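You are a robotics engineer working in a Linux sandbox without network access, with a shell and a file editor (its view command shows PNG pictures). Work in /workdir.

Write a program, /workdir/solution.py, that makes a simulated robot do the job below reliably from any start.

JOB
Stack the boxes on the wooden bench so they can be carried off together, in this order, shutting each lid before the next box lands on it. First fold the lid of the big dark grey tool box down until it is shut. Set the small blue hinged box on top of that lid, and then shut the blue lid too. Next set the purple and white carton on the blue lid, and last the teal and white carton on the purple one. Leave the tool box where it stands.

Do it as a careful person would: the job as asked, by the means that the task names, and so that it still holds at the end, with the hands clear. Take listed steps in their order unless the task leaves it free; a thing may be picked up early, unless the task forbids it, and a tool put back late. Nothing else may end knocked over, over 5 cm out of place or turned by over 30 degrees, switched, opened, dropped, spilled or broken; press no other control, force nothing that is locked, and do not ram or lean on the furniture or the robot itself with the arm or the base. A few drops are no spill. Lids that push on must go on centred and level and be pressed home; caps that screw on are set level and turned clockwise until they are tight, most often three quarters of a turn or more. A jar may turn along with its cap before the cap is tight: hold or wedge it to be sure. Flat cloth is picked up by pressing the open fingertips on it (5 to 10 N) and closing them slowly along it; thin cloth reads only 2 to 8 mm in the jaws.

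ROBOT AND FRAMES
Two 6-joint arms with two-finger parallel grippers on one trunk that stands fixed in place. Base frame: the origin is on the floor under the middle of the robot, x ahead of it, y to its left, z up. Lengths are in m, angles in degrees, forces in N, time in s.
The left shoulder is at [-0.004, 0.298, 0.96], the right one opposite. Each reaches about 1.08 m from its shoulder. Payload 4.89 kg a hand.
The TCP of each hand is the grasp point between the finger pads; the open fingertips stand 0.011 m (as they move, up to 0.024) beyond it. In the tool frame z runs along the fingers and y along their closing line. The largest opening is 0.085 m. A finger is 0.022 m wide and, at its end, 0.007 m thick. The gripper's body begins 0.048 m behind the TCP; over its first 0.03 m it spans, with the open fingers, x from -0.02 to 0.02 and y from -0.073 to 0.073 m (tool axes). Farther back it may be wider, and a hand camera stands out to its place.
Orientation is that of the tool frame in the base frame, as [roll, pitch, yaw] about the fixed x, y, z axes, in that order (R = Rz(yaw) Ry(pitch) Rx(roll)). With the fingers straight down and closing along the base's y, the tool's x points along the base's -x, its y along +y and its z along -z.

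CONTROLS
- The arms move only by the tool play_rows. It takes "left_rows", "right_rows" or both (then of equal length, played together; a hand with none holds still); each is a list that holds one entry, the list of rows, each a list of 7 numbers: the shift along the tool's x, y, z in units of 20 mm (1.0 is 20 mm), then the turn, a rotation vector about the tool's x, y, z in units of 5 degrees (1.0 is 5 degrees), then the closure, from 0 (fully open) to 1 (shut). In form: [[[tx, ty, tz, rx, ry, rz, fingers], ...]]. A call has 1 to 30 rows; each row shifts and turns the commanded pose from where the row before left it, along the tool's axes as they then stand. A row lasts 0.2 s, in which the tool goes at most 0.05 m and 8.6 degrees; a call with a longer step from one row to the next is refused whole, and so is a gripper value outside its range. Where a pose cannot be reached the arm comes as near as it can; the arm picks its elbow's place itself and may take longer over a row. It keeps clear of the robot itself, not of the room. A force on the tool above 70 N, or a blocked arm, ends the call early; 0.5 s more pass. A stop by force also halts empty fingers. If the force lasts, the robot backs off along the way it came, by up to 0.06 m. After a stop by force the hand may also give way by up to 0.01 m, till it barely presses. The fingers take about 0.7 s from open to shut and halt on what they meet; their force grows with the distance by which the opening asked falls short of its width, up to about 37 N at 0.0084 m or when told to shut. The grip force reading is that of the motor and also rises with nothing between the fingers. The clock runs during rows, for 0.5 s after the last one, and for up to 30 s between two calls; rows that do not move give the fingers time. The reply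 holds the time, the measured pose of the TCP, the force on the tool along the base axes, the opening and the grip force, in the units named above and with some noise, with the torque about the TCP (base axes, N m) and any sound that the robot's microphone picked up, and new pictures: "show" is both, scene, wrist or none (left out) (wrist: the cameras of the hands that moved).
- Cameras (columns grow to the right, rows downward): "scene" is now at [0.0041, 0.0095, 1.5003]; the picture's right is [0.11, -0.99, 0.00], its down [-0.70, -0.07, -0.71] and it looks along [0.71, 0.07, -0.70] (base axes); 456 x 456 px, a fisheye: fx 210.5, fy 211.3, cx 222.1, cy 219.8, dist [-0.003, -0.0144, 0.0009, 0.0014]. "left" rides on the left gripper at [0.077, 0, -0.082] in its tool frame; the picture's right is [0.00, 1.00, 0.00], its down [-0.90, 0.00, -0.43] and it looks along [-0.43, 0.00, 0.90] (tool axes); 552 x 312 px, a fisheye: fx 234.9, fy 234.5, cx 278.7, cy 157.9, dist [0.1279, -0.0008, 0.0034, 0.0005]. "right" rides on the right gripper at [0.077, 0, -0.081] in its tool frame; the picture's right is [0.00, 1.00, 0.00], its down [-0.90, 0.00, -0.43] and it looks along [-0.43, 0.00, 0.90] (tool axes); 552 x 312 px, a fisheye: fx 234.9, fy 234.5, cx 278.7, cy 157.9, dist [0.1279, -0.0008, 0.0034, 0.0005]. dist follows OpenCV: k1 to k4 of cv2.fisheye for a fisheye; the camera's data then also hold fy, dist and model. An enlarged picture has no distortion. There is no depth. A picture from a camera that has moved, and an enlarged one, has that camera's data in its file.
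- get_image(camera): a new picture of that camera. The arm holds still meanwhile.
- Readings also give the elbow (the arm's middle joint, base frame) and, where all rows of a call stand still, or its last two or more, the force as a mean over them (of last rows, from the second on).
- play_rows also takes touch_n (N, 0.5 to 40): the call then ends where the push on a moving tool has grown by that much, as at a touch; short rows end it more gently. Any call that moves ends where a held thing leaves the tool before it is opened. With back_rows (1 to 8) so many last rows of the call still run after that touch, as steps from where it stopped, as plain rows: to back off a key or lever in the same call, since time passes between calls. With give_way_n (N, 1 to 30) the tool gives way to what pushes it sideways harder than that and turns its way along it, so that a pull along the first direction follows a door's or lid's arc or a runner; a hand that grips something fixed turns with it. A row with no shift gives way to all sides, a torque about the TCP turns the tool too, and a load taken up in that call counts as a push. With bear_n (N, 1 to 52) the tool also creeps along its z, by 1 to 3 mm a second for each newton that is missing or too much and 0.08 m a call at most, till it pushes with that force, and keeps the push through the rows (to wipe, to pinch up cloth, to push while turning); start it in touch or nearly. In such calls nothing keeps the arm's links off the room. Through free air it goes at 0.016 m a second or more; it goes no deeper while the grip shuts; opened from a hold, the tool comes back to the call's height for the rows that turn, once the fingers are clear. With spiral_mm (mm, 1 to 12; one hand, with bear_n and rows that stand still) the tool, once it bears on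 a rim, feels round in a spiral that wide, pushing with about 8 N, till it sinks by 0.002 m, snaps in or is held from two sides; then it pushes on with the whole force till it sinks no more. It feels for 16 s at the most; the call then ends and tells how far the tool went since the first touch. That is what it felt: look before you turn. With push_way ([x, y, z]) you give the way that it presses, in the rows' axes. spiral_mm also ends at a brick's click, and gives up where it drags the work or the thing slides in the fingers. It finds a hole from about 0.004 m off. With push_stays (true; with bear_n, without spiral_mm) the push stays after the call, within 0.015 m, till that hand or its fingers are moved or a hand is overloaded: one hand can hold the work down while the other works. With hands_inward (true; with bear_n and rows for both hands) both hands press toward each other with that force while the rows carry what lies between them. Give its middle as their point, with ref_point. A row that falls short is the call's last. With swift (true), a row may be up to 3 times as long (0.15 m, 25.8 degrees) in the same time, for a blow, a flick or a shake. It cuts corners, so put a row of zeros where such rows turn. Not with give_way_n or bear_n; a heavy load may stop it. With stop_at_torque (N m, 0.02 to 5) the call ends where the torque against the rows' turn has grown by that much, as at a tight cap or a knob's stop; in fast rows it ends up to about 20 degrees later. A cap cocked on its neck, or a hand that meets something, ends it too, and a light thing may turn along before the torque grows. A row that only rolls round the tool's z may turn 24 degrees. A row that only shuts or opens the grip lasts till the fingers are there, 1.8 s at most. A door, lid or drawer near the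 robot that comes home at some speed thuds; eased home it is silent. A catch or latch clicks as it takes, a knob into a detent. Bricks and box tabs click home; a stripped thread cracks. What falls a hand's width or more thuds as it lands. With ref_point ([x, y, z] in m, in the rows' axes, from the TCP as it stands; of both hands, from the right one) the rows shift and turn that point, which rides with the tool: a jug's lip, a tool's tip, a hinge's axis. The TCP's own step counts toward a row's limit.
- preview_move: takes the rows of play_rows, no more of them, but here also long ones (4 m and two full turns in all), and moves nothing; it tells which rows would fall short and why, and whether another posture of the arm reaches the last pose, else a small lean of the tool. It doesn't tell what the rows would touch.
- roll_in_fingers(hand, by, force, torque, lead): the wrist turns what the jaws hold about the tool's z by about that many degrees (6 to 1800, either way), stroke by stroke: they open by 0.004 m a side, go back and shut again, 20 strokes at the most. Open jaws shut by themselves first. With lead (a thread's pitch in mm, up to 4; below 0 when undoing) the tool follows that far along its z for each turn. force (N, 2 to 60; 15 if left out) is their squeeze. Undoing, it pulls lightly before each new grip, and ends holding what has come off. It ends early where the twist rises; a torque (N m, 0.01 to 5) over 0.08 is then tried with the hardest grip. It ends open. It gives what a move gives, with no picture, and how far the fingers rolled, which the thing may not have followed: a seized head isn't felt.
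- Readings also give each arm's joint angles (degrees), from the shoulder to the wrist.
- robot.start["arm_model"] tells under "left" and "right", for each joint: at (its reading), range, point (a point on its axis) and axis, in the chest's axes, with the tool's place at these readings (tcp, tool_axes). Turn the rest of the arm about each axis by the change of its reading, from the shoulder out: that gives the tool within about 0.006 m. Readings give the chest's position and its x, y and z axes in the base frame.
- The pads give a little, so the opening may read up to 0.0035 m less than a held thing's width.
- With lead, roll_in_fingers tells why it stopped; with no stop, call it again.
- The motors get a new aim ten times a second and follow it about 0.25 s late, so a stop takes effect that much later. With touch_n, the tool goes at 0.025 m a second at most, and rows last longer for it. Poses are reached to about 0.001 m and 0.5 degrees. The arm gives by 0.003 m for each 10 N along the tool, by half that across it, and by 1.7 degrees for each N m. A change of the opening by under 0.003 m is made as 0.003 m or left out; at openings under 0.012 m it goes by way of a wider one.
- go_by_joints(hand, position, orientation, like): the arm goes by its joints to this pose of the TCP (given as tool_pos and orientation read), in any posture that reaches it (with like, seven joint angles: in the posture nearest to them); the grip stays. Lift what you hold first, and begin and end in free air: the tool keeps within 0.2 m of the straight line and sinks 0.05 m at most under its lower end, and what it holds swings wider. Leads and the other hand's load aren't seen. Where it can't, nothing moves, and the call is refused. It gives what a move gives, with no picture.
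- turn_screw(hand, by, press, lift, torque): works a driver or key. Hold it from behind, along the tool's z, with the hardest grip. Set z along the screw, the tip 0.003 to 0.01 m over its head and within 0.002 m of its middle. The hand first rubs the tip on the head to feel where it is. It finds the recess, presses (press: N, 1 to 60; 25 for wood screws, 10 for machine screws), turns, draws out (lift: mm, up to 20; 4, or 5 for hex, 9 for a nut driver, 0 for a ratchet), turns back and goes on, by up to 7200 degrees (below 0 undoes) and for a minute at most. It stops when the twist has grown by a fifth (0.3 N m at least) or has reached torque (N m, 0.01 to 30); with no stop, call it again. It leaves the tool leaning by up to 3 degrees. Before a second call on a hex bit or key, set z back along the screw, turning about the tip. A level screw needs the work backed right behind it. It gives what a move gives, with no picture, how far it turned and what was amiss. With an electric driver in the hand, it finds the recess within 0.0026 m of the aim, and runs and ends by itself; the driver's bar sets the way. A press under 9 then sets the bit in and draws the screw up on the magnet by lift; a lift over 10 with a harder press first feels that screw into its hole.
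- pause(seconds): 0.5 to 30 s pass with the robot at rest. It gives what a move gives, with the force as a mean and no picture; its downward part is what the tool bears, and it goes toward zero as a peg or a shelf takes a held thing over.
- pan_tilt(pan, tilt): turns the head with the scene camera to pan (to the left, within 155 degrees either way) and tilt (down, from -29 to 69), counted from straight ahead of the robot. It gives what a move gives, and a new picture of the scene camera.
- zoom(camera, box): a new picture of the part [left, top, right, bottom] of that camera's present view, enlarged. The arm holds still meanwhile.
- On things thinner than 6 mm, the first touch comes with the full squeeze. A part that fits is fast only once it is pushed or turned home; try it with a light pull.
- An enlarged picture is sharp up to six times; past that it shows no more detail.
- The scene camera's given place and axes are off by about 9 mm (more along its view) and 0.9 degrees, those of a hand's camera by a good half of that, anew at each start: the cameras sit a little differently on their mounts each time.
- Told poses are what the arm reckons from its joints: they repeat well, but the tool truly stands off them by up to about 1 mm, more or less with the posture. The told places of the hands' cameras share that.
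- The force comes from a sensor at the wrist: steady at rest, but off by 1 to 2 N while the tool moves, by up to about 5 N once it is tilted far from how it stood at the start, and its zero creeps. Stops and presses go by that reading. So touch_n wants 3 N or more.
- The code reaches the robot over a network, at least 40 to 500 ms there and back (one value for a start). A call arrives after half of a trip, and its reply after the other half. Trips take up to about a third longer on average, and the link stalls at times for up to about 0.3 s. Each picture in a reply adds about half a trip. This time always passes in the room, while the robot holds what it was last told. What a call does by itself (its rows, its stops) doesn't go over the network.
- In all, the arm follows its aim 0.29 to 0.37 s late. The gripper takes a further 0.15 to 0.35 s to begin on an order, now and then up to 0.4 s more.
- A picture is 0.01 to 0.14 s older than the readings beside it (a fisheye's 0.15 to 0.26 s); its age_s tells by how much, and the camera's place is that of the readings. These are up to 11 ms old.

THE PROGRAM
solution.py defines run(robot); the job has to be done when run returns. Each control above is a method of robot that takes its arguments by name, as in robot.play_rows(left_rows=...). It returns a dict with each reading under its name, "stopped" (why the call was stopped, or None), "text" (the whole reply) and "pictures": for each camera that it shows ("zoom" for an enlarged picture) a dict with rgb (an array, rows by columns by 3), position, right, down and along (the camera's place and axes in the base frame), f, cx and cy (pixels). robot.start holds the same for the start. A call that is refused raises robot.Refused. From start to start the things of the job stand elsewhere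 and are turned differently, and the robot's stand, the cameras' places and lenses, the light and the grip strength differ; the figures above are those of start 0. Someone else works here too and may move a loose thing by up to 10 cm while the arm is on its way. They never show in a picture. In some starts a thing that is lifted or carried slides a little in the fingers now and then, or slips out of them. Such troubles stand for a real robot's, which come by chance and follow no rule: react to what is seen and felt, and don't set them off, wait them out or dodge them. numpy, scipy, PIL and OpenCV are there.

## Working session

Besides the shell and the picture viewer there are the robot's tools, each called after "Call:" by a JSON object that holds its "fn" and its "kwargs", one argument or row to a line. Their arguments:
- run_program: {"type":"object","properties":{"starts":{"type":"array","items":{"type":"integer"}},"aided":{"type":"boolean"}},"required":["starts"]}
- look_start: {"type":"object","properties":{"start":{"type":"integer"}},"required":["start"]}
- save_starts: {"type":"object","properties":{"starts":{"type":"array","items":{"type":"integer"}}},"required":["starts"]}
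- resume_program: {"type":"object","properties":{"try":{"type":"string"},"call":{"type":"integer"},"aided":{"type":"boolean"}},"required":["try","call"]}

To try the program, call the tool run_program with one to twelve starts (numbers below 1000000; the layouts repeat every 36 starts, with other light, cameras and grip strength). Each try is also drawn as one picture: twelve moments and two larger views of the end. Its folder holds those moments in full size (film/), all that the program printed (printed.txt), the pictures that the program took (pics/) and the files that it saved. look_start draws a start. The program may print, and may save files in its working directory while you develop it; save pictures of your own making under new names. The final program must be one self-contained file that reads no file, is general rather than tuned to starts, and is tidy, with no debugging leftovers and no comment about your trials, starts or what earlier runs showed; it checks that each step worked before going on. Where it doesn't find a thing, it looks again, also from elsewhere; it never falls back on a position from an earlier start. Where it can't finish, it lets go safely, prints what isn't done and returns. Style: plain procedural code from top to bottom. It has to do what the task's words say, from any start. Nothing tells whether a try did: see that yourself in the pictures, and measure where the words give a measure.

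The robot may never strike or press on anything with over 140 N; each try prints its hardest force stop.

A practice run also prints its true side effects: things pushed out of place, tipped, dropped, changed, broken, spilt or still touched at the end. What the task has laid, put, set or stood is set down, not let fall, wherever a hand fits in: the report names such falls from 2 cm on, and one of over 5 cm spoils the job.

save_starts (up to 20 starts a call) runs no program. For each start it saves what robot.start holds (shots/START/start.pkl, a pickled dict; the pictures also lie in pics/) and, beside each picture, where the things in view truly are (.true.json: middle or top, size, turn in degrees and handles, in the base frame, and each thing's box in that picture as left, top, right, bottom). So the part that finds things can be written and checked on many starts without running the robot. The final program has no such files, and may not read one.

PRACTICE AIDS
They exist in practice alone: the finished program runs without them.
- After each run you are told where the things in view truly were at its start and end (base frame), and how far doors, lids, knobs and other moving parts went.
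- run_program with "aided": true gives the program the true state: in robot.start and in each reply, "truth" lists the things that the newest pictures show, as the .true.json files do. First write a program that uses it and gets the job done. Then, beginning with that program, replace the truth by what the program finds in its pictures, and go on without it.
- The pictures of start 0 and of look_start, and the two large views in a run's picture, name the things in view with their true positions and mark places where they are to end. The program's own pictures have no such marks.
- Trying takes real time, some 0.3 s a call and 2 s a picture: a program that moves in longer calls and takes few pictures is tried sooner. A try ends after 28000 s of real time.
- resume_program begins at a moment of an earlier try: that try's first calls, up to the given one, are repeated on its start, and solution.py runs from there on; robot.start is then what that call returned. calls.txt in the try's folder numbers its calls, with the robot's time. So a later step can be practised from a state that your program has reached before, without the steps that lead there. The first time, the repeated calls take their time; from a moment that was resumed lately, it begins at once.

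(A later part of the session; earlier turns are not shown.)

```bash
cd /workdir && cat src/45_find.py src/50_plan.py
```

```text
# ---------------------------------------------------------------- finding things

def region(x0, x1, y0, y1, z0=BENCH_Z, z1=BENCH_Z + 0.1):
    return np.array([[x, y, z] for x in (x0, x1) for y in (y0, y1) for z in (z0, z1)])


def head_views(state):
    """The bench from the head, in three parts, with the hands aside."""
    for hand in SIDE:
        park(state, hand)
    return [look(state, 'scene', points) for points in
            (region(0.58, 1.0, -0.3, 0.42, z1=1.05), region(0.56, 1.1, 0.1, 0.8), region(0.58, 1.05, -0.75, -0.1))]


def spot(state, views, name):
    """Note where the views show the thing. Returns whether they do."""
    T, quality, seen = max((search(state, view, name) for view in views), key=lambda found: found[1] * min(1, found[2] + 0.4))
    if quality > 0.6:
        state['at'][name] = T
    return quality > 0.6


def viewpoints(state, hand, points, distance, blocks):
    """Tool poses from which the hand's camera sees the points, the best first, each from another side."""
    target = points.mean(axis=0)
    ahead = np.degrees(np.arctan2(target[1] - SIDE[hand] * SHOULDER[1], target[0]))
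    sight, options = unit([-0.2, 0, 1]), []
    for heading, lean, roll, far in itertools.product((0, -35, 35, -70, 70), (0, 15, 30, 45), range(-135, 181, 45), (1, 1.25)):
        R = pointing(ahead + heading, lean, roll)
        eye = target - R @ sight * distance * far
        tool = pose(eye - R @ state['seat'][hand][:3, 3], R)
        if (lean or not heading) and joints_for(hand, tool, 25.0) is not None:
            slant = np.degrees(np.arccos(-(R @ sight)[2]))
            screened = 0.01 - min(0.01, sight_gap(eye, points, blocks))
            options.append((abs(slant - 22) + abs(roll) / 25 + 30 * far + 3000 * screened, eye, tool))
    used = []
    for _, eye, tool in sorted(options, key=lambda option: option[0]):
        if all(np.linalg.norm(eye - other) > 0.3 * distance for other in used) \
                and clearance(hand, [tool], OPEN, obstacles(state)) > 0.03:
            used.append(eye)
            yield tool


def inspect(state, hand, name):
    """Measure the thing by the hand's camera, near where it was last seen. Returns whether it is there."""
    x, y, z = SIZE[name]
    use(state, hand)
    for attempt in range(3):
        T = state['at'][name]
        height = z if name == TOOL_BOX else top_of(name) if not state['lid'].get(name, 0) else 0.09
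        distance = 0.13 + 1.25 * max(x, y) + 0.07 * attempt * (name not in HINGE)
        choices = list(itertools.islice(viewpoints(state, hand, apply(T, ring(x, y, height)), distance,
                                                   obstacles(state, [name])), attempt + 1))
        if not choices:
            return False
        travel(state, hand, choices[-1])
        wide = 0.06 + 0.06 * attempt
        view = look(state, hand, apply(T, np.vstack([ring(x + wide, y + wide, 0), ring(x + wide, y + wide, height)])))
        found, quality, seen = search(state, view, name)
        if quality > 0.6:
            state['at'][name] = found
        if quality > 0.78 and seen > 0.6:
            for other in (PURPLE, TEAL):
                if other != name and other not in state['done']:
                    found, quality, seen = search(state, view, other)
                    if quality > 0.78 and (seen > 0.8 or other not in state['at']):
                        state['at'][other] = found
            map_clutter(state, view)
            return True
    return False


def find(state, hand, name):
    """Measure the thing, looking for it from the head and over the whole bench if need be."""
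    if name in state['at'] and inspect(state, hand, name):
        return
    state['at'].pop(name, None)
    if spot(state, head_views(state), name) and inspect(state, nearer_hand(state, name), name):
        return
    x, y = state['at'][TOOL_BOX][:2, 3]
    for place in ((x + 0.2, y + 0.16), (x + 0.05, y + 0.4), (x + 0.2, y - 0.12), (x, y - 0.42), (x - 0.12, y)):
        hand = 'left' if place[1] >= y else 'right'
        points = ring(0.03, 0.03, BENCH_Z + 0.045) + [*place, 0]
        use(state, hand)
        for tool in itertools.islice(viewpoints(state, hand, points, 0.36, obstacles(state, [name])), 2):
            travel(state, hand, tool)
            view = look(state, hand, ring(0.2, 0.2, BENCH_Z) + [*place, 0])
            if spot(state, [view], name) and inspect(state, nearer_hand(state, name), name):
                return
    raise Unfinished('the %s is not to be found' % name)


def nearer_hand(state, name):
    return 'right' if name in state['at'] and state['at'][name][1, 3] < state['at'][TOOL_BOX][1, 3] - 0.1 else 'left'


def survey(state):
    """Calibrate the cameras and note where the things and the furniture stand."""
    state['lens']['scene'] = state['robot'].pan_tilt(pan=0, tilt=33)['pictures']['scene']
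    for hand in SIDE:
        calibrate(state, hand)
        park(state, hand)
    views = head_views(state)
    if not spot(state, views, TOOL_BOX):
        state['at'][TOOL_BOX] = standing(0.78, 0, 0)
    rough = state['at'][TOOL_BOX]
    if not inspect(state, 'left', TOOL_BOX):
        raise Unfinished('the tool box is not to be found')

    # The tool box is now known exactly, and tells how far the head's camera is off.
    shift, quality, _ = fit_thing(state, views[0], TOOL_BOX, coloured(views[0], TOOL_BOX),
                                  lambda v: shifted(state['at'][TOOL_BOX], v),
                                  [rough[:3, 3] - state['at'][TOOL_BOX][:3, 3]], [0.01, 0.01, 0.01])
    if quality > 0.75:
        state['correction']['scene'] = pose(-shift @ views[0]['eye'][:3, :3])
        views = [dict(view, eye=shifted(view['eye'], -shift)) for view in views]
    for name in ORDER[1:]:
        if name not in state['at']:
            spot(state, views, name)
    for view in views:
        map_clutter(state, view)

    # The green chest and, farther back, a shelf stand behind the things.
    green = np.argwhere(morph(coloured(views[2], 'chest'), cv2.MORPH_OPEN, 3))[:, ::-1]
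    if len(green) > 500:
        front = np.percentile(on_plane(views[2], green, BENCH_Z)[:, 0], 0.5)
        green = np.argwhere(morph(coloured(views[0], 'chest'), cv2.MORPH_OPEN, 3))[:, ::-1]
        state['furniture'] = [BENCH, block(np.eye(4), [front - 0.025, -0.9, 0], [1.6, -0.06, 1.27]),
                              block(np.eye(4), [front + 0.09, -0.06, 1.08], [1.6, 1.5, 1.45])]


# ---------------------------------------------------------------- planning a carry

HELD_WIDTH = {BLUE_BOX: 0.003, PURPLE: 0.06, TEAL: 0.06}
LOOSE_WIDTH = {BLUE_BOX: 0.035, PURPLE: 0.08, TEAL: 0.08}
SAG = {BLUE_BOX: 0.028, PURPLE: 0.005, TEAL: 0.005}      # how far a held thing may hang under its level
APPROACH, LIFT = 0.055, 0.028


def grips(name):
    """Tool poses in the thing's frame, the more upright first: across a carton, or on a wall of the blue box."""
    x, y, z = SIZE[name]
    if name == BLUE_BOX:
        spots = [([0.002 - x, 0, z - 0.014], 90), ([0.02, y - 0.002, z - 0.014], 0), ([0.02, 0.002 - y, z - 0.014], 0)]
    else:
        spots = [([0, 0, z - 0.016], 0)]
    return [backed(pose(middle, pointing(heading, lean, roll)), tip_ahead(HELD_WIDTH[name]) - 0.013)
            for lean in sorted(range(-50, 51, 5), key=abs) for middle, heading in spots for roll in (0, 180)]


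def grip_fits(hand, name, T, grip, blocks):
    """Whether the open hand can come to this grip on the thing at T, and leave it."""
    tool = T @ grip
    if joints_for(hand, tool, 22.0) is None or joints_for(hand, shifted(tool, UP * (LIFT + SAG[name])), 19.0) is None:
        return False
    own = blocks_of(name, T, LID_OPEN)
    body = block(T, [-SIZE[name][0], -SIZE[name][1], 0], np.array(SIZE[name]) - [0, 0, 0.008 * (name == BLUE_BOX)])
    way = [backed(tool, d) for d in (APPROACH, APPROACH / 2, 0)]
    return (clearance(hand, way, LOOSE_WIDTH[name], blocks + own[1:]) > 0.005
            and clearance(hand, way[2:], HELD_WIDTH[name], [], [body]) > 0.001)


def carry_path(hand, name, start, goal, grip, blocks):
    """Level poses of the held thing from just above start to just above goal, or None."""
    load = skin(name, LID_OPEN)
    load = np.vstack([load, load - [0, 0, SAG[name], 0]])
    a, b = (np.append(T[:3, 3] + UP * (LIFT + SAG[name]), yaw_of(T)) for T in (start, goal))
    ends = [standing(x, y, yaw, z) for x, y, z, yaw in (a, b)]
    room = min(0.02, gap(swept(load, ends), blocks) - 0.003)
    arm_room = min(0.02, *(clearance(hand, [T @ grip], HELD_WIDTH[name], blocks) - 0.003 for T in ends))
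    rolls = [joints_for(hand, T @ grip)[5] for T in ends]
    b[3] = a[3] + min((wrap(b[3] - a[3]) + k for k in (0, 360, -360)),
                      key=lambda turned: abs(rolls[1] - rolls[0] - SIDE[hand] * turned))
    shoulder = SHOULDER[:2] * [1, SIDE[hand]]
    chance = np.random.default_rng(0)
    for attempt in range(80):
        draw, corners = min(1.0, attempt / 40), [a]
        for share in (0.15, 0.85):
            via = a + (b - a) * np.clip(share + draw * chance.normal(0, 0.3, 4), 0, 1)
            via[:2] += unit(shoulder - via[:2]) * draw * chance.uniform(0, 0.12) + draw * chance.normal(0, 0.03, 2)
            via[2] = max(a[2], b[2]) + 0.015 - draw * chance.uniform(0, 0.15) * (share < 0.5) * (b[2] > a[2] + 0.05)
            corners.append(via)
        values = [a]
        for p, q in zip(corners, corners[1:] + [b]):
            n = int(max(np.linalg.norm(q[:3] - p[:3]) / 0.025, abs(q[3] - p[3]) / 6)) + 1
            values += [p + (q - p) * k / n for k in range(1, n + 1)]
        path = [standing(x, y, yaw, z) for x, y, z, yaw in values]
        tools = [T @ grip for T in path]
        if (joints_along(hand, tools) and gap(swept(load, path), blocks) >= room
                and clearance(hand, tools, HELD_WIDTH[name], blocks) >= arm_room):
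            return path
    return None


def plan_carry(hand, name, start, goals, blocks, suits=lambda goal: True):
    """The first suitable goal that some grip serves, with that grip and the way there, or None."""
    usable = [grip for grip in grips(name) if grip_fits(hand, name, start, grip, blocks)]
    for goal in goals if usable else ():
        serving = [grip for grip in usable if grip_fits(hand, name, goal, grip, blocks)]
        for grip in serving if serving and suits(goal) else ():
            path = carry_path(hand, name, start, goal, grip, blocks)
            if path:
                return goal, grip, path
    return None


def stack_goals(state, name):
    """Poses on the stack for the thing, the better first. The blue box goes flat beside the lid's handle."""
    below = ORDER[ORDER.index(name) - 1]
    top = state['at'][below] @ pose(UP * top_of(below))
    if name == BLUE_BOX:
        return [top @ standing(0, -HANDLE[1] - SIZE[name][0] - 0.004, 90, 0)]
    turns = (0, -15, 15, -30, 30) if name == TEAL else (75, 60, 90, 45, 0)
    inward = 0.012 if name == PURPLE else 0
    return [top @ standing(inward, 0, yaw + half, 0) for yaw in turns for half in (0, 180)]


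def clutter_gap(state, name, poses):
    """How near the thing comes to the tools on the bench at these poses."""
    points = BENCH_GRID[state['clutter'] > 0]
    if not len(points):
        return 1.0
    return gap(np.column_stack([points, np.zeros(len(points))]), [blocks_of(name, T)[0] for T in poses])


def bench_spots(state, hand, name, yaws):
    """Free poses on the bench on this hand's side of the tool box, the nearer first."""
    things, load = obstacles(state, [name])[1:], skin(name, LID_OPEN)
    places = [apply(state['at'][TOOL_BOX], [x, SIDE[hand] * y, 0])
              for x in np.arange(-0.04, 0.18, 0.035) for y in np.arange(0.28, 0.54, 0.035)]
    for x, y, _ in sorted(places, key=lambda p: np.linalg.norm(p - state['at'][name][:3, 3])):
        for T in (standing(x, y, yaw) for yaw in yaws):
            if gap(swept(load, [T]), things) > 0.04 and clutter_gap(state, name, [T]) > 0.03:
                yield T


def lid_spots(state, name, yaws):
    """Poses for a carton before the handle of the tool box, where one hand can leave it for the other."""
    box, others = state['at'][TOOL_BOX], obstacles(state, [name, TOOL_BOX])
    places = [apply(box, [-0.064, y, top_of(TOOL_BOX)]) for y in np.arange(0, 0.13, 0.03)]
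    for x, y, z in sorted(places, key=lambda p: abs(p[1] - 0.02)):
        for T in (standing(x, y, yaw, z) for yaw in yaws):
            load = swept(skin(name), [T])
            if gap(load, blocks_of(TOOL_BOX, box)[2:]) > 0.006 and gap(load, others) > 0.03:
                yield T


def around(T, distance):
    """The pose, and poses as far off it as a thing may come to stand."""
    return [T] + [standing(T[0, 3] + distance, T[1, 3], yaw_of(T) + 1000 * k * distance, T[2, 3]) for k in (1, -1)]


def plan_move(state, name):
    """The hand, goal, grip and path of the next carry: to the stack, or else to a place that leads there."""
    T, blocks, goals = state['at'][name], obstacles(state, [name]), stack_goals(state, name)
    hands = sorted(SIDE, key=lambda hand: -SIDE[hand] * (T[1, 3] - 0.08))
    able = [hand for hand in hands if any(grip_fits(hand, name, goal, grip, blocks) for goal in goals for grip in grips(name))]
    for hand in able:
        plan = plan_carry(hand, name, T, goals, blocks)
        if plan:
            return (hand, *plan)
    yaws = sorted(range(0, 360, 20), key=lambda yaw: abs(wrap(yaw - yaw_of(T))))
    stops = [(hand, bench_spots(state, hand, name, yaws)) for hand in able if hand == hands[0]]
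    if name != BLUE_BOX:
        stops += [(hand, lid_spots(state, name, yaws)) for hand in reversed(able)]
    for second, spots in stops:
        plan = plan_carry(hands[0], name, T, spots, blocks,
                          lambda spot: all(plan_carry(second, name, near, goals, blocks) for near in around(spot, 0.004)))
        if plan:
            return (hands[0], *plan)
    return None


def fingertip_poses(hand, point, blocks, touched):
    """Tool poses that put the shut fingertips on a level surface at the point, the more upright first."""
    ahead = np.degrees(np.arctan2(point[1] - SIDE[hand] * SHOULDER[1], point[0]))
    for lean, heading, roll in itertools.product(range(0, 66, 5), sorted(range(-70, 71, 10), key=abs), (0, 180, 90, -90)):
        T = backed(pose(point + UP * 0.008 * np.sin(np.radians(lean)), pointing(ahead + heading, lean, roll)), tip_ahead(0))
        if (lean or not heading) and joints_for(hand, T, 24.0) is not None \
                and clearance(hand, [shifted(T, UP * 0.03), T], 0, blocks, touched) > 0.01:
            yield T


def plan_drag(state, hand, name):
    """Tool poses that draw a carton by its top to where it can be gripped, and its pose there, or None."""
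    T, load, blocks = state['at'][name], skin(name), obstacles(state, [name])
    touches = [touch for x in (0, 0.02, -0.02) for touch in itertools.islice(
        fingertip_poses(hand, apply(T, [x, 0, top_of(name)]), blocks, blocks_of(name, T)), 30)]
    room = min(0.02, gap(swept(load, [T]), blocks[1:]) - 0.002), min(0.015, clutter_gap(state, name, [T]) - 0.004)
    for goal in bench_spots(state, hand, name, [yaw_of(T)]):
        shift = goal[:3, 3] - T[:3, 3]
        if np.linalg.norm(shift) < 0.03 or not all(any(grip_fits(hand, name, near, grip, blocks) for grip in grips(name)[:30])
                                                   for near in around(goal, 0.012)):
            continue
        for via in (shift * k for k in ([0.5, 0.5, 0], [0.2, 0.6, 0], [0, 0.6, 0], [0, 1, 0], [0.6, 0, 0], [1, 0, 0])):
            path = [T] + through([T, shifted(T, via), goal], 0.008)
            if gap(swept(load, path), blocks[1:]) < room[0] or clutter_gap(state, name, path) < room[1]:
                continue
            for touch in touches:
                tools = [step @ inverse(T) @ touch for step in path]
                if clearance(hand, tools[::2], 0, blocks) > 0.008:
                    return tools, goal
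    return None
```

```bash
cd /workdir && cat src/60_lids.py src/70_stack.py; cat dev/hooks.py
```

```text
# ---------------------------------------------------------------- the lids

def press_lid(state, hand, name, x, y):
    """Press the lid home at x, y of the box's frame. Returns whether it then lies at its shut height."""
    T = state['at'][name]
    own = blocks_of(name, T)
    shut = next(fingertip_poses(hand, apply(T, [x, y, top_of(name)]), obstacles(state, [name]) + own[2:], own[:2]), None)
    if shut is None:
        raise Unfinished('the lid of the %s is out of reach' % name)
    travel(state, hand, shifted(shut, UP * 0.03), 0)
    for push in (5, 12, 24, 40):
        slide(state, hand, shifted(shut, UP * -0.02), step=0.003, touch_n=push)
        slide(state, hand, shifted(shut, UP * 0.014))
        if 'click' in state['heard']:
            break
    touched = slide(state, hand, shifted(shut, UP * -0.008), step=0.002, touch_n=3)
    height = measured(state, hand)[2, 3] - shut[2, 3]
    slide(state, hand, shifted(shut, UP * 0.03))
    return bool(touched) and abs(height) < (0.006 if 'click' in state['heard'] else 0.0025)


def rim_pose(T, angle, lean, width=None, out=0.0):
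    """The left hand on the front wall of the tool box's lid, with the wall's edge on its lower finger."""
    edge = apply(T @ lid_frame(TOOL_BOX, angle), [-0.204 - out, 0.062, 0])
    R = T[:3, :3] @ pointing(0, lean, -90)
    if width is None:
        askew = np.radians(180 - lean - angle)
        width = 0.004 / np.cos(askew) + 0.011 * max(0.0, np.tan(askew))
    return pose(edge + np.sign(R[2, 1]) * R[:, 1] * width / 2 + R[:, 2] * (0.014 - tip_ahead(width)), R)


def fold_tool_lid(state):
    """Pinch the lid's front wall and draw it past its balance, then let it down on the lower finger."""
    hand, T = 'left', state['at'][TOOL_BOX]
    stations = np.array([(LID_OPEN, 78), (96, 82), (87, 87), (78, 88), (70, 85), (63, 80), (58, 73)])
    start = rim_pose(T, *stations[0])
    travel(state, hand, backed(start, 0.08), 0.04)
    stopped = slide(state, hand, start, step=0.005, touch_n=5)
    rest(state, hand)
    free = force(state, hand)
    if not stopped:
        rest(state, hand, 0, 5)
    if stopped or not 0.0015 < opening(state, hand) < 0.012:
        rest(state, hand, 0.04)
        slide(state, hand, backed(start, 0.08))
        return False

    # A light push toward the hinge keeps the box from being lifted or dragged.
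    out = 0.0
    for before, after in zip([stations[0], *stations], stations):
        rest(state, hand, rows=2)
        outward = -(T @ lid_frame(TOOL_BOX, before[0]))[:3, 0]
        out += np.clip(((force(state, hand) - free) @ outward - 4) * 0.00025, -0.003, 0.003)
        play(state, hand, [rim_pose(T, *(before + (after - before) * k / 4), out=out) for k in range(1, 5)])
    play(state, hand, [state['aim'][hand]] * 10, np.linspace(0.03, OPEN, 10))
    rest(state, hand, rows=1)
    way = [rim_pose(T, angle, lean, OPEN, out) for angle, lean, out in
           ((41, 64, 0), (30, 55, 0.004), (20, 52, 0.006), (12, 50, 0.006), (6, 50, 0.006))]
    slide(state, hand, *way, step=0.008)
    slide(state, hand, backed(way[-1], 0.03), step=0.002)
    slide(state, hand, backed(shifted(way[-1], T[:3, 0] * -0.03), 0.06))
    return True


def find_handle(state, hand):
    """Measure the shut tool box by the dark handle on its lid. Returns whether that is seen."""
    T, top = state['at'][TOOL_BOX], top_of(TOOL_BOX)
    bar = np.vstack([ring(0.0095, 0.084, top, 0.004), ring(0.0095, 0.076, top + HANDLE[2], 0.004)])
    for tool in itertools.islice(viewpoints(state, hand, apply(T, ring(0.03, 0.09, top + 0.025)), 0.24,
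                                            obstacles(state, [TOOL_BOX])), 3):
        travel(state, hand, tool)
        view = look(state, hand, apply(T, ring(0.06, 0.125, top)))
        value = view['hsv'][..., 2].copy()
        pixel = np.linalg.norm(view['eye'][:3, 3] - apply(T, [0, 0, top])) / view['f']
        hidden = covered(state, view, [])
        mask = (value < 0.72 * morph(value, cv2.MORPH_CLOSE, 0.045 / pixel)) & ~hidden
        mask = morph(mask & (paint(view, [apply(T, ring(0.06, 0.125, top))]) > 0), cv2.MORPH_OPEN, 0.003 / pixel) > 0
        starts = [[T[0, 3] + dx, T[1, 3], yaw_of(T)] for dx in np.arange(-0.04, 0.041, 0.01)]
        values, quality, seen = fit(view, mask, hidden, [bar], lambda v: standing(*v), starts, [0.005, 0.008, 3])
        if quality > 0.6 and seen > 0.9:
            state['at'][TOOL_BOX] = standing(*values)
            return True
    return False


def shut_tool_box(state):
    hand = 'left'
    use(state, hand)
    state['heard'] = ''
    for attempt in range(3):
        if state['lid'][TOOL_BOX] and fold_tool_lid(state):
            state['furniture'].append(blocks_of(TOOL_BOX, state['at'][TOOL_BOX], LID_OPEN)[1])
            state['lid'][TOOL_BOX] = 0.0
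            folded = find_handle(state, hand)
            state['furniture'].pop()
            state['lid'][TOOL_BOX] = 0.0 if folded else LID_OPEN
        if state['lid'][TOOL_BOX]:
            if not inspect(state, hand, TOOL_BOX):
                break
        elif press_lid(state, hand, TOOL_BOX, -0.08, 0.03) and find_handle(state, hand):
            return
    raise Unfinished('the lid of the tool box does not shut')


def fold_blue_lid(state):
    """Take the side of the lid loosely between the fingers and roll it down about its hinge."""
    hand, T, width = 'right', state['at'][BLUE_BOX], LID_DEPTH[BLUE_BOX] + 0.018
    near = -np.sign(T[0, 1])
    blocks = obstacles(state, [BLUE_BOX]) + blocks_of(BLUE_BOX, T)[:1]
    for camera in (1, -1):
        axes = np.column_stack([[camera, 0, 0], [0, 0, camera * near], [0, -near, 0]])
        hold = backed(pose([-0.108, near * (SIZE[BLUE_BOX][1] - 0.018), LID_DEPTH[BLUE_BOX] / 2], axes), tip_ahead(width))
        arc = [T @ lid_frame(BLUE_BOX, angle) @ hold for angle in np.linspace(LID_OPEN, 14, 23)]
        if clearance(hand, [backed(arc[0], 0.06), *arc, backed(arc[-1], 0.06)], width, blocks) > 0:
            travel(state, hand, backed(arc[0], 0.06), width)
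            if not slide(state, hand, arc[0], step=0.005, touch_n=4):
                play(state, hand, arc)
            slide(state, hand, backed(state['aim'][hand], 0.025), step=0.002)
            slide(state, hand, backed(state['aim'][hand], 0.045))
            return
    raise Unfinished('the lid of the blue box is out of reach')


def shut_blue_box(state):
    hand = 'right'
    use(state, hand)
    state['heard'] = ''
    for attempt in range(3):
        if state['lid'][BLUE_BOX]:
            fold_blue_lid(state)
            state['furniture'].append(blocks_of(BLUE_BOX, state['at'][BLUE_BOX], LID_OPEN)[1])
            state['lid'][BLUE_BOX] = 0.0
            folded = inspect(state, hand, BLUE_BOX)
            state['furniture'].pop()
            state['lid'][BLUE_BOX] = 0.0 if folded else LID_OPEN
        if state['lid'][BLUE_BOX]:
            if not inspect(state, hand, BLUE_BOX):
                break
            continue
        # Press where the tool box's lid still bears the blue box.
        middle = apply(inverse(state['at'][TOOL_BOX]), state['at'][BLUE_BOX][:3, 3])
        if press_lid(state, hand, BLUE_BOX, abs(middle[1]) - 0.182, 0) and inspect(state, hand, BLUE_BOX):
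            return
    raise Unfinished('the lid of the blue box does not shut')


# ---------------------------------------------------------------- stacking

def in_place(state, name):
    """Whether the thing was last seen standing well on the one before it."""
    below = ORDER[ORDER.index(name) - 1]
    T = inverse(state['at'][below] @ pose(UP * top_of(below))) @ state['at'][name]
    x, y, z = T[:3, 3]
    if name == BLUE_BOX:
        return abs(z) < 0.01 and abs(x) < 0.02 and -0.169 < y < -0.149 and abs(wrap(yaw_of(T) - 90)) < 8
    return abs(z) < 0.01 and (np.hypot(x, y) < 0.012 if name == TEAL else -0.008 < x < 0.035 and abs(y) < 0.04)


def holding(state, hand, name):
    width = opening(state, hand)
    if name == BLUE_BOX:
        return 0.0008 < width < 0.012
    return abs(width - HELD_WIDTH[name]) < 0.003 and state['reply'][hand + '_grasp_force'] > 3


def let_go(state, hand, name):
    rest(state, hand, LOOSE_WIDTH[name], 4)
    slide(state, hand, backed(state['aim'][hand], APPROACH), step=0.01)


def take(state, hand, name, grip):
    """Look once more and close the hand on the thing. Where that fails, the hand is left open and clear."""
    T = state['at'][name]
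    travel(state, hand, backed(T @ grip, APPROACH), LOOSE_WIDTH[name])
    view = look(state, hand, apply(T, np.vstack(solids(name, LID_OPEN)) * [1.4, 1.4, 1]))
    values, quality, _ = fit_thing(state, view, name, coloured(view, name), lambda v: standing(*v, T[2, 3]),
                                   [[*T[:2, 3], yaw_of(T)]], [0.006, 0.006, 4])
    now = standing(*values, T[2, 3])
    distance, angle = difference(T, now)
    if quality < 0.7 or distance > 0.012 or angle > 8:
        return False
    if name != BLUE_BOX and joints_for(hand, now @ grip) is not None:
        T = state['at'][name] = now
    slide(state, hand, backed(T @ grip, APPROACH - 0.01))
    slide(state, hand, T @ grip, step=0.005, touch_n=5)
    if difference(state['aim'][hand], T @ grip)[0] < 0.01:
        rest(state, hand, 0 if name == BLUE_BOX else HELD_WIDTH[name] - 0.004, 5)
        if holding(state, hand, name):
            return True
    let_go(state, hand, name)
    return False


def grip_seen(state, hand, name, grip):
    """The grip as the hand's camera shows it, in case the thing has slid in the fingers."""
    view = look(state, hand, apply(state['aim'][hand] @ inverse(grip), np.vstack(solids(name, LID_OPEN)) * 1.2))
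    tool = measured(state, hand)

    def in_hand(x, z, swing, sag=0.0):
        return pose([x, 0, z], turn('y', swing) @ turn('x', sag)) @ inverse(grip)

    count = 4 if name == BLUE_BOX else 3
    values, quality, _ = fit_thing(state, view, name, coloured(view, name), lambda v: tool @ in_hand(*v),
                                   [[0, 0, swing, 0][:count] for swing in (0, -12, 12)], [0.005, 0.005, 5, 4][:count])
    return inverse(in_hand(*values[:3])) if quality > 0.75 else grip


def set_down(state, hand, name, goal, grip):
    """Lower the held thing at the goal until it bears on what is under it."""
    seen = grip_seen(state, hand, name, grip)
    tool = goal @ seen
    if joints_for(hand, shifted(tool, UP * 0.02), 8.0) is None:
        tool = pose(tool[:3, 3], (goal @ grip)[:3, :3])
    if not slide(state, hand, shifted(tool, UP * (0.01 + SAG[name])), step=0.005):
        slide(state, hand, shifted(tool, UP * -0.05), step=0.002, touch_n=4)


def carry(state, hand, name, goal, grip, path):
    """Take the thing to the goal. Notes where it has been left, and returns whether it was taken up at all."""
    use(state, hand)
    if not take(state, hand, name, grip):
        return False
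    if slide(state, hand, *[T @ grip for T in path], step=0.026) and holding(state, hand, name):
        reached = np.argmin([difference(T @ grip, state['aim'][hand])[0] for T in path])
        slide(state, hand, *[T @ grip for T in path[reached::-1]])
        goal = state['at'][name]
    if holding(state, hand, name):
        set_down(state, hand, name, goal, grip)
    left = state['aim'][hand] @ inverse(grip)
    state['at'][name] = standing(*left[:2, 3], yaw_of(left), max(levels(state, name, left[:3, 3])))
    let_go(state, hand, name)
    return True


def drag(state, hand, name):
    """Draw a carton that cannot be gripped into the open, with the fingertips on its top."""
    plan = plan_drag(state, hand, name)
    if plan is None:
        raise Unfinished('the %s can neither be gripped nor drawn out' % name)
    tools, goal = plan
    use(state, hand)
    travel(state, hand, shifted(tools[0], UP * 0.03), 0)
    if slide(state, hand, shifted(tools[0], UP * -0.008), step=0.003, touch_n=3):
        offset = state['aim'][hand][:3, 3] - tools[0][:3, 3]
        play(state, hand, [shifted(tool, offset) for tool in tools], bear_n=5, push_way=(-tools[0][2, :3]).tolist())
        state['at'][name] = goal
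    state['aim'][hand] = measured(state, hand)
    slide(state, hand, shifted(state['aim'][hand], UP * 0.03))


def stack(state, name):
    """Put the thing on the one before it, by way of a better place if need be."""
    hand, missed = nearer_hand(state, name), False
    for attempt in range(12):
        find(state, hand, name)
        if in_place(state, name):
            return
        if missed and name == PURPLE:
            find(state, 'right', BLUE_BOX)
        if missed and name == TEAL:
            stack(state, PURPLE)
        move, missed = plan_move(state, name), False
        if move:
            hand, goal, grip, path = move
            missed = carry(state, hand, name, goal, grip, path) and difference(goal, state['at'][name])[0] < 0.15 \
                and goal[2, 3] > BENCH_Z + top_of(TOOL_BOX) + 0.02
        elif name == BLUE_BOX:
            break
        else:
            hand = nearer_hand(state, name)
            drag(state, hand, name)
    raise Unfinished('the %s could not be put in its place' % name)


def first_state(robot):
    pictures = robot.start['pictures']
    state = {'robot': robot, 'reply': robot.start, 'heard': '', 'done': [], 'at': {},
             'lid': {TOOL_BOX: LID_OPEN, BLUE_BOX: LID_OPEN}, 'clutter': np.zeros(len(BENCH_GRID), np.uint8),
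             'furniture': [BENCH, block(np.eye(4), [0.92, -0.9, 0], [1.6, 1.5, 1.27])],
             'lens': dict(pictures), 'correction': {camera: np.eye(4) for camera in pictures}}
    state['aim'] = {hand: measured(state, hand) for hand in SIDE}
    state['width'] = {hand: OPEN for hand in SIDE}
    state['seat'] = {hand: inverse(state['aim'][hand]) @ camera_pose(pictures[hand]) for hand in SIDE}
    return state


def run(robot):
    state = first_state(robot)
    try:
        survey(state)
        shut_tool_box(state)
        stack(state, BLUE_BOX)
        shut_blue_box(state)
        for name in (PURPLE, TEAL):
            stack(state, name)
            state['done'].append(name)
        for hand in SIDE:
            park(state, hand)
        print('done')
    except Unfinished as why:
        print('Not done:', why)


# ================= development hooks (not part of the final program)
import pickle, time as _time, traceback
LOG = []
TRUTH = {}
NAME = {PURPLE: 'staple carton', TEAL: 'anchor carton', BLUE_BOX: 'lunch box', TOOL_BOX: 'tool box'}
_S = {}
WATCH = {'fold_tool_lid', 'press_lid', 'fold_blue_lid'}
def _note(reply):
    for t in reply.get('truth') or []:
        TRUTH[t['name']] = t
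class _Robot:
    def __init__(self, robot): self.r = robot; self.start = robot.start; self.Refused = robot.Refused; self.n = 0; _note(robot.start)
    def __getattr__(self, k):
        f = getattr(self.r, k)
        def g(**kw):
            reply = f(**kw); _note(reply); self.n += 1
            if k == 'play_rows' and reply['stopped'] and 'changed by as much' not in reply['stopped']: _p('   STOP', reply['stopped'][:150])
            heard = [l for l in reply['text'].split('\n') if l.startswith('heard')]
            if heard: _p('   ', heard)
            if k == 'play_rows' and WATCH & {f.name for f in traceback.extract_stack()}:
                h = 'left' if 'left_rows' in kw else 'right'
                tr = lambda n: TRUTH.get(n, {})
                _p('   w', len(kw[h + '_rows'][0]), 'tcp', reply[h + '_tool_pos'], 'F', reply[h + '_ft_force'], 'T', reply[h + '_ft_torque'], 'w', reply[h + '_grip_width'], 'box', tr('tool box').get('centre'), tr('tool box').get('yaw'), 'lid', tr('second tool box lid').get('now'), *(['blue', tr('lunch box').get('centre'), tr('lunch box').get('yaw'), tr('lunch box').get('tilt'), tr('lunch box lid').get('now')] if h == 'right' else []))
            return reply
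        return g
_out = open('trace.txt', 'w')
def _p(*a):
    s = _S.get('state')
    print('%3d %5.0f' % (s['robot'].n, s['reply']['time']) if s else '', *a, file=_out, flush=True)
def _true(name):
    t = TRUTH.get(NAME[name])
    if t is None: return None
    return np.array([*t['centre'][:2], t['foot_top_z'][0], t['yaw'] + (90 if name in HINGE else 0), t['tilt']])
def _err(name, T):
    t = _true(name)
    if T is None: return 'none'
    s = '(%.3f %.3f %.3f %.0f)' % (*T[:3, 3], yaw_of(T))
    tilt = np.degrees(np.arccos(min(1, T[2, 2])))
    mid = apply(T, UP * SIZE[name][2] / 2)
    if t is not None: s += ' err %.1f %.1f %.1f yaw %.1f tilt %.0f/%d' % (*((mid[:2] - t[:2]) * 1000), (mid[2] - TRUTH[NAME[name]]['centre'][2]) * 1000, wrap(yaw_of(T) - t[3]), tilt, t[4])
    return s
def _wrap(fname, after):
    f = globals()[fname]
    def g(*a, **kw):
        t0 = _time.process_time(); r = f(*a, **kw); after(r, _time.process_time() - t0, *a, **kw); return r
    globals()[fname] = g
def _keep(r, dt, state, camera, points):
    LOG.append({'n': state['robot'].n, 'camera': camera, 'view': {k: v for k, v in r.items() if k not in ('hsv', 'rgb')}, 'jpg': cv2.imencode('.png', r['rgb'])[1], 'truth': {k: dict(v) for k, v in TRUTH.items()},
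                'at': dict(state['at']), 'lid': dict(state['lid']), 'tool': None if camera == 'scene' else measured(state, camera), 'by': traceback.extract_stack()[-3].name})
_wrap('look', _keep)
def _fit(r, dt, view, mask, hidden, parts, place, *a, **k):
    by = [f.name for f in traceback.extract_stack()]
    LOG[-1].setdefault('fits', []).append((place(r[0]), parts, r[1], r[2]))
    if 'search' not in by: _p('   fit', [b for b in by if b not in ('g', 'fit_thing', '_fit')][-1], np.round(r[0], 4), 'q %.2f s %.2f' % r[1:])
_wrap('fit', _fit)
_wrap('search', lambda r, dt, s, v, n: r[0] is not None and _p('   search', n, _err(n, r[0]), 'q %.2f s %.2f %.1fs' % (r[1], r[2], dt)))
_wrap('calibrate', lambda r, dt, s, h: _p('calibrate', h, np.round(s['correction'][h][:3, 3] * 1000, 1)))
_wrap('inspect', lambda r, dt, s, h, n: _p('inspect', h, n, r))
_wrap('find_handle', lambda r, dt, s, h: _p('handle', r, _err(TOOL_BOX, s['at'][TOOL_BOX])))
_wrap('press_lid', lambda r, dt, s, h, n, x, y: _p('press', n, r, [t['now'] for k, t in TRUTH.items() if 'lid' in k]))
_wrap('fold_tool_lid', lambda r, dt, s: _p('fold tool', r, _err(TOOL_BOX, s['at'][TOOL_BOX]), [t['now'] for k, t in TRUTH.items() if 'lid' in k]))
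_wrap('fold_blue_lid', lambda r, dt, s: _p('fold blue', _err(BLUE_BOX, s['at'][BLUE_BOX]), [t['now'] for k, t in TRUTH.items() if 'lid' in k]))
_wrap('plan_move', lambda r, dt, s, n: _p('plan', n, r and ('%s goal (%.3f %.3f %.3f %.0f) grip (%.2f %.2f) lean %.0f' % (r[0], *r[1][:3, 3], yaw_of(r[1]), *r[2][:2, 3], np.degrees(np.arccos(-r[2][2, 2])))), '%.1fs' % dt))
_wrap('take', lambda r, dt, s, h, n, g: _p('take', n, r, 'w', opening(s, h), s['reply'][h + '_grasp_force'], 'Fz', s['reply'][h + '_ft_force'][2], _err(n, measured(s, h) @ inverse(g))))
_wrap('grip_seen', lambda r, dt, s, h, n, g: _p('in hand', 'w', opening(s, h), s['reply'][h + '_grasp_force'], 'Fz', s['reply'][h + '_ft_force'][2], 'nominal', _err(n, measured(s, h) @ inverse(g)).split(')')[1], '| seen', 'none' if r is g else _err(n, measured(s, h) @ inverse(r)).split(')')[1]))
_wrap('carry', lambda r, dt, s, h, n, *a: _p('carried', n, _err(n, s['at'][n])))
_wrap('drag', lambda r, dt, s, h, n: _p('dragged', n, _err(n, s['at'][n]), '%.1fs' % dt))
_wrap('survey', lambda r, dt, s: _p('survey', [(n, _err(n, T)) for n, T in s['at'].items()], 'scene', np.round(s['correction']['scene'][:3, 3] * 1000)))
def _first(r, dt, robot): _S['state'] = r
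_wrap('first_state', _first)
_run = run
def run(robot):
    try:
        _run(_Robot(robot))
    finally:
        s = _S['state']
        _p('end', [(n, _true(n)) for n in ORDER])
        pickle.dump(LOG, open('log.pkl', 'wb')); pickle.dump({k: v for k, v in s.items() if k not in ('robot', 'reply')}, open('state.pkl', 'wb'))
```

View /workdir/runs/019_start16/film.png

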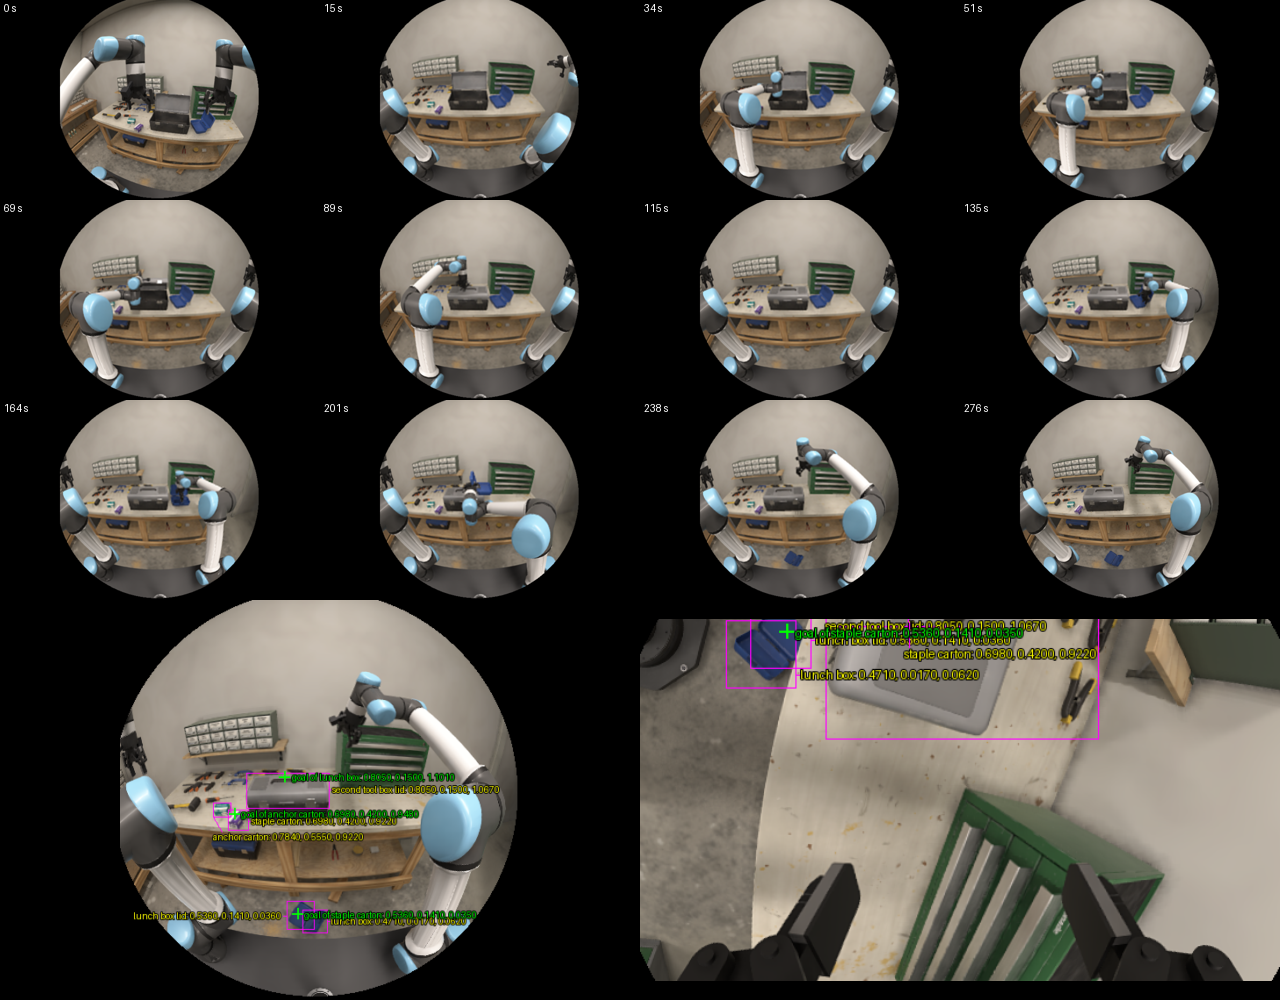

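```bash
cd /workdir && cat runs/019_start16/trace.txt | grep -v '   w ' | cut -c1-220; cat dev/sm.py dev/tr.sh dev/p2.py; ls runs/019_start16 runs/019_start16/film; ls dev
```

```text
  4     7 calibrate left [ 0.7  1.8 -3.3]
  8    16 calibrate right [ 0.1 -3.2  9.3]
 12    20    search tool box (0.811 0.095 0.900 0) q 0.88 s 1.00 0.0s
 12    20    search tool box (0.809 0.088 0.900 1) q 0.92 s 0.50 0.0s
 15    28    search tool box (0.825 0.104 0.900 0) err 4.7 -2.2 0.5 yaw 0.3 tilt 0/0 q 0.90 s 1.00 0.1s
 15    28    search purple carton (0.699 0.421 0.900 166) err 0.7 0.6 0.5 yaw -0.2 tilt 0/0 q 0.85 s 0.88 0.1s
 15    28    search teal carton (0.783 0.562 0.900 -82) err -0.7 6.8 0.5 yaw 0.8 tilt 0/0 q 0.75 s 0.75 0.1s
 15    28 inspect left tool box True
 15    28    fit survey [ 0.0045 -0.0081 -0.0168] q 0.91 s 1.00
 15    28    search blue box (0.864 -0.222 0.900 -73) err 18.2 -7.3 0.5 yaw -1.1 tilt 0/0 q 0.92 s 1.00 0.1s
 15    28    search blue box (0.865 -0.223 0.900 -73) err 18.9 -8.4 0.5 yaw -1.2 tilt 0/0 q 0.93 s 1.00 0.1s
 15    28    search teal carton (0.777 0.553 0.900 -84) err -6.9 -2.2 0.5 yaw -0.5 tilt 0/0 q 0.65 s 1.00 0.1s
 15    28    search teal carton (0.777 0.553 0.900 -83) err -7.0 -2.0 0.5 yaw 0.1 tilt 0/0 q 0.63 s 1.00 0.2s
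 15    28 survey [('tool box', '(0.825 0.104 0.900 0) err 4.7 -2.2 0.5 yaw 0.3 tilt 0/0'), ('purple carton', '(0.699 0.421 0.900 166) err 0.7 0.6 0.5 yaw -0.2 tilt 0/0'), ('blue box', '(0.865 -0.223 0.900 -73) err 18.9 -
 38    79 fold tool True (0.825 0.104 0.900 0) err 5.7 -2.2 -0.5 yaw 0.3 tilt 0/0 [2.4, 105.0]
 41    83    fit find_handle [ 0.8229  0.1044 -0.1857] q 0.81 s 1.00
 41    83 handle True (0.823 0.104 0.900 -0) err 3.9 -1.6 -0.5 yaw -0.2 tilt 0/0
 45    93     ['heard: click']
 48   101 press tool box True [-0.0, 105.0]
 51   107    fit find_handle [ 0.8189  0.1056 -0.2614] q 0.82 s 1.00
 51   107 handle True (0.819 0.106 0.900 -0) err -0.1 -0.4 -0.5 yaw -0.3 tilt 0/0
 56   122    search blue box (0.847 -0.215 0.900 -73) err 1.1 -0.0 0.5 yaw -0.5 tilt 0/0 q 0.98 s 0.55 0.2s
 59   129    search blue box (0.847 -0.214 0.900 -72) err 0.6 1.1 0.5 yaw -0.1 tilt 0/0 q 0.96 s 0.99 0.1s
 59   129 inspect right blue box True
 59   129 plan blue box right goal (0.847 -0.245 0.900 0) grip (0.02 -0.10) lean 0 0.5s
 62   134    fit take [  0.8464  -0.2125 -72.2903] q 0.97 s 0.43
 65   141 take blue box True w 0.0051 31.7 Fz 2.5 (0.847 -0.213 0.903 -72) err 1.8 1.9 2.7 yaw 0.0 tilt 1/0
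 68   147    fit grip_seen [-4.0000e-04 -1.7000e-03  5.4150e-01  8.2693e+00] q 0.97 s 0.40
 68   147 in hand w 0.0027 29.4 Fz -2.2 nominal  err -1.3 3.3 14.5 yaw 0.0 tilt 0/8 | seen  err -1.1 3.3 16.5 yaw 0.0 tilt 1/8
 72   156 carried blue box (0.847 -0.242 0.900 -0) err -3.3 3.6 -0.5 yaw -1.1 tilt 0/0
 76   161    search blue box (0.851 -0.247 0.900 1) err 1.1 -0.6 -0.5 yaw -0.1 tilt 0/0 q 0.97 s 0.84 0.1s
 76   161 inspect right blue box True
 76   161 plan blue box right goal (0.818 -0.052 1.079 90) grip (-0.07 0.00) lean 10 0.1s
 79   165    fit take [ 0.8527 -0.2458  0.5076] q 0.98 s 0.66
 82   172 take blue box True w 0.0048 30.7 Fz 5.4 (0.853 -0.248 0.906 1) err 2.0 -1.8 4.1 yaw -0.2 tilt 2/2
 85   179    fit grip_seen [-5.40000e-03  1.31000e-02 -1.09639e+01 -9.33220e+00] q 0.97 s 0.61
 85   179 in hand w 0.0033 29.7 Fz -0.4 nominal  err 5.0 4.0 27.9 yaw 0.6 tilt 0/16 | seen  err -1.7 4.0 14.0 yaw 0.6 tilt 11/16
 89   190 carried blue box (0.826 -0.052 1.079 90) err 4.6 2.5 -0.5 yaw -1.2 tilt 0/0
 93   194    search blue box (0.824 -0.052 1.079 91) err 2.6 2.1 -0.5 yaw 0.2 tilt 0/0 q 0.98 s 0.85 0.2s
 93   194    search teal carton (0.801 0.645 0.900 98) err 17.4 90.1 0.5 yaw -178.7 tilt 0/0 q 0.83 s 0.25 0.1s
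 93   194 inspect right blue box True
 98   214     ['heard: thud']
 98   215 fold blue (0.824 -0.052 1.079 91) err 444.6 -147.9 967.5 yaw -15.8 tilt 0/86 [-0.0, 100.1]
106   239    search blue box (0.741 0.001 0.900 51) err 270.4 -16.2 859.5 yaw -10.8 tilt 0/49 q 0.38 s 0.27 0.1s
109   245    search blue box (0.580 0.049 0.900 63) err 108.8 31.7 859.5 yaw 0.7 tilt 0/49 q 0.44 s 0.50 0.1s
109   245 inspect right blue box False
120   275    search blue box (0.568 0.041 0.900 72) err 97.3 23.6 859.5 yaw 9.7 tilt 0/49 q 0.42 s 0.25 0.1s
120   275 inspect right blue box False
120   275 end [('tool box', array([0.806, 0.15 , 0.9  , 3.   , 0.   ])), ('blue box', array([ 4.71e-01,  1.70e-02, -5.00e-03,  6.20e+01,  4.90e+01])), ('purple carton', array([  0.698,   0.42 ,   0.9  , 166.   ,   0.   ]
"""one-line summaries of runs: dev/sm.py 019"""
import sys,glob,re,pickle,numpy as np
for d in sorted(sum((glob.glob('/workdir/runs/%s*'%p) for p in sys.argv[1:]),[])):
    L=open(d+'/trace.txt').read().split('\n'); ev=[]
    for l in L:
        w=l[10:].strip().replace(' carton','').replace('blue box','blue').replace('tool box','tool')
        if w.startswith('plan'):
            m=re.search(r'plan (\w+) (\w+) goal \(\S+ \S+ (\S+) .*lean (\d+)',w)
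            ev.append('%s:%s%s%s'%(m[1][0],m[2][0].upper(),m[4],'b' if m[3]=='0.900' else 'L' if m[3]=='1.079' and m[1]!='blue' else '') if m else 'noplan')
        elif w.startswith('take') and 'False' in w: ev.append('NOTAKE')
        elif 'STOP' in w: ev.append('SLIP%s'%re.search(r'row (\d+)',w)[1] if 'left the tool' in w else 'STOP[%s]'%w[5:60])
        elif 'thud' in w: ev.append('thud')
        elif w.startswith('dragged'): ev.append('drag(%s)'%' '.join(w.split('err')[1].split()[:5]) if 'err' in w else 'drag')
        elif re.match(r'(inspect|handle|press|fold tool).*False',w): ev.append('!'+w[:22])
        elif w.startswith('in hand'):
            m=re.search(r'nominal +err (\S+) (\S+) (\S+) yaw (\S+) tilt \S+/(\d+)',w)
            if 'none' in w: ev.append('unseen')
            if m and (np.hypot(float(m[1]),float(m[2]))>7 or int(m[5])>11): ev.append('slid(%s,%s,%s,t%s)'%m.group(1,2,3,5))
    print(d[14:],' '.join(ev))
#!/bin/sh
# short trace: dev/tr.sh 015_start3
grep -v -e '   search' -e '   w ' -e ' fit ' -e calibrate -e 'inspect .* True' -e 'heard: click' /workdir/runs/$1*/trace.txt | grep -v ' survey' | grep -v ' end ' | sed 's/ carton//g; s/; the commanded pose.*//' | cut -c1-${2:-170}
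import json,time,sys
sys.path.insert(0,'/workdir'); from final import *
lay=json.load(open('dev/layouts.json'))
def make(k):
    l=lay[str(k)]; c=l['chest']
    return {'at':{n:standing(*l[n]) for n in SIZE},'lid':{TOOL_BOX:0,BLUE_BOX:105},'clutter':np.zeros(len(BENCH_GRID),np.uint8),
      'furniture':[BENCH,block(np.eye(4),[c-0.025,-0.9,0],[1.6,-0.06,1.27]),block(np.eye(4),[c+0.09,-0.06,1.08],[1.6,1.5,1.45])]}
def solve(s,n):
    out=[]
    for i in range(4):
        p=plan_move(s,n)
        if p:
            h,goal,g,path=p; s['at'][n]=goal; lean=round(np.degrees(np.arccos(-g[2,2])))
            top=any(difference(goal,x)[0]<1e-6 for x in stack_goals(s,n))
            out.append('%s%d%s'%(h[0].upper(),lean,'' if top else 'b' if goal[2,3]<0.95 else 'L'))
            if top: return ' '.join(out)
        else:
            d=plan_drag(s,'left' if s['at'][n][1,3]>0 else 'right',n) if n!=BLUE_BOX else None
            if not d: break
            out.append('d%d'%(1000*difference(d[1],s['at'][n])[0])); s['at'][n]=d[1]
    s['at'][n]=stack_goals(s,n)[0]
    return ' '.join(out+['FAIL'])
if __name__=='__main__':
  for k in map(int,sys.argv[1:]) if sys.argv[1:] else range(36):
    s=make(k); out='%2d'%k; t0=time.time()
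    for n in ORDER[1:]:
        out+=' | %-14s'%solve(s,n); s['lid'][BLUE_BOX]=0
    print(out,'%.0fs'%(time.time()-t0),flush=True)
runs/019_start16:
calls.txt
film
film.png
log.pkl
pics
printed.txt
solution.py
state.pkl
trace.txt

runs/019_start16/film:
00_0s.png
01_15s.png
02_34s.png
03_51s.png
04_69s.png
05_89s.png
06_115s.png
07_135s.png
08_164s.png
09_201s.png
10_238s.png
11_276s.png
base.py
d1.py
data.py
dbg.py
e1.py
e2.py
e3.py
e4.py
e5.py
e6.py
e7.py
e8.py
e9.py
fing.py
fing2.py
fl.py
hooks.py
kin.py
layouts.json
lv.py
mont.py
off.py
p1.py
p2.py
sm.py
tr.sh
util.py
v1.py
v2.py
viz.py
x_lid.py
```

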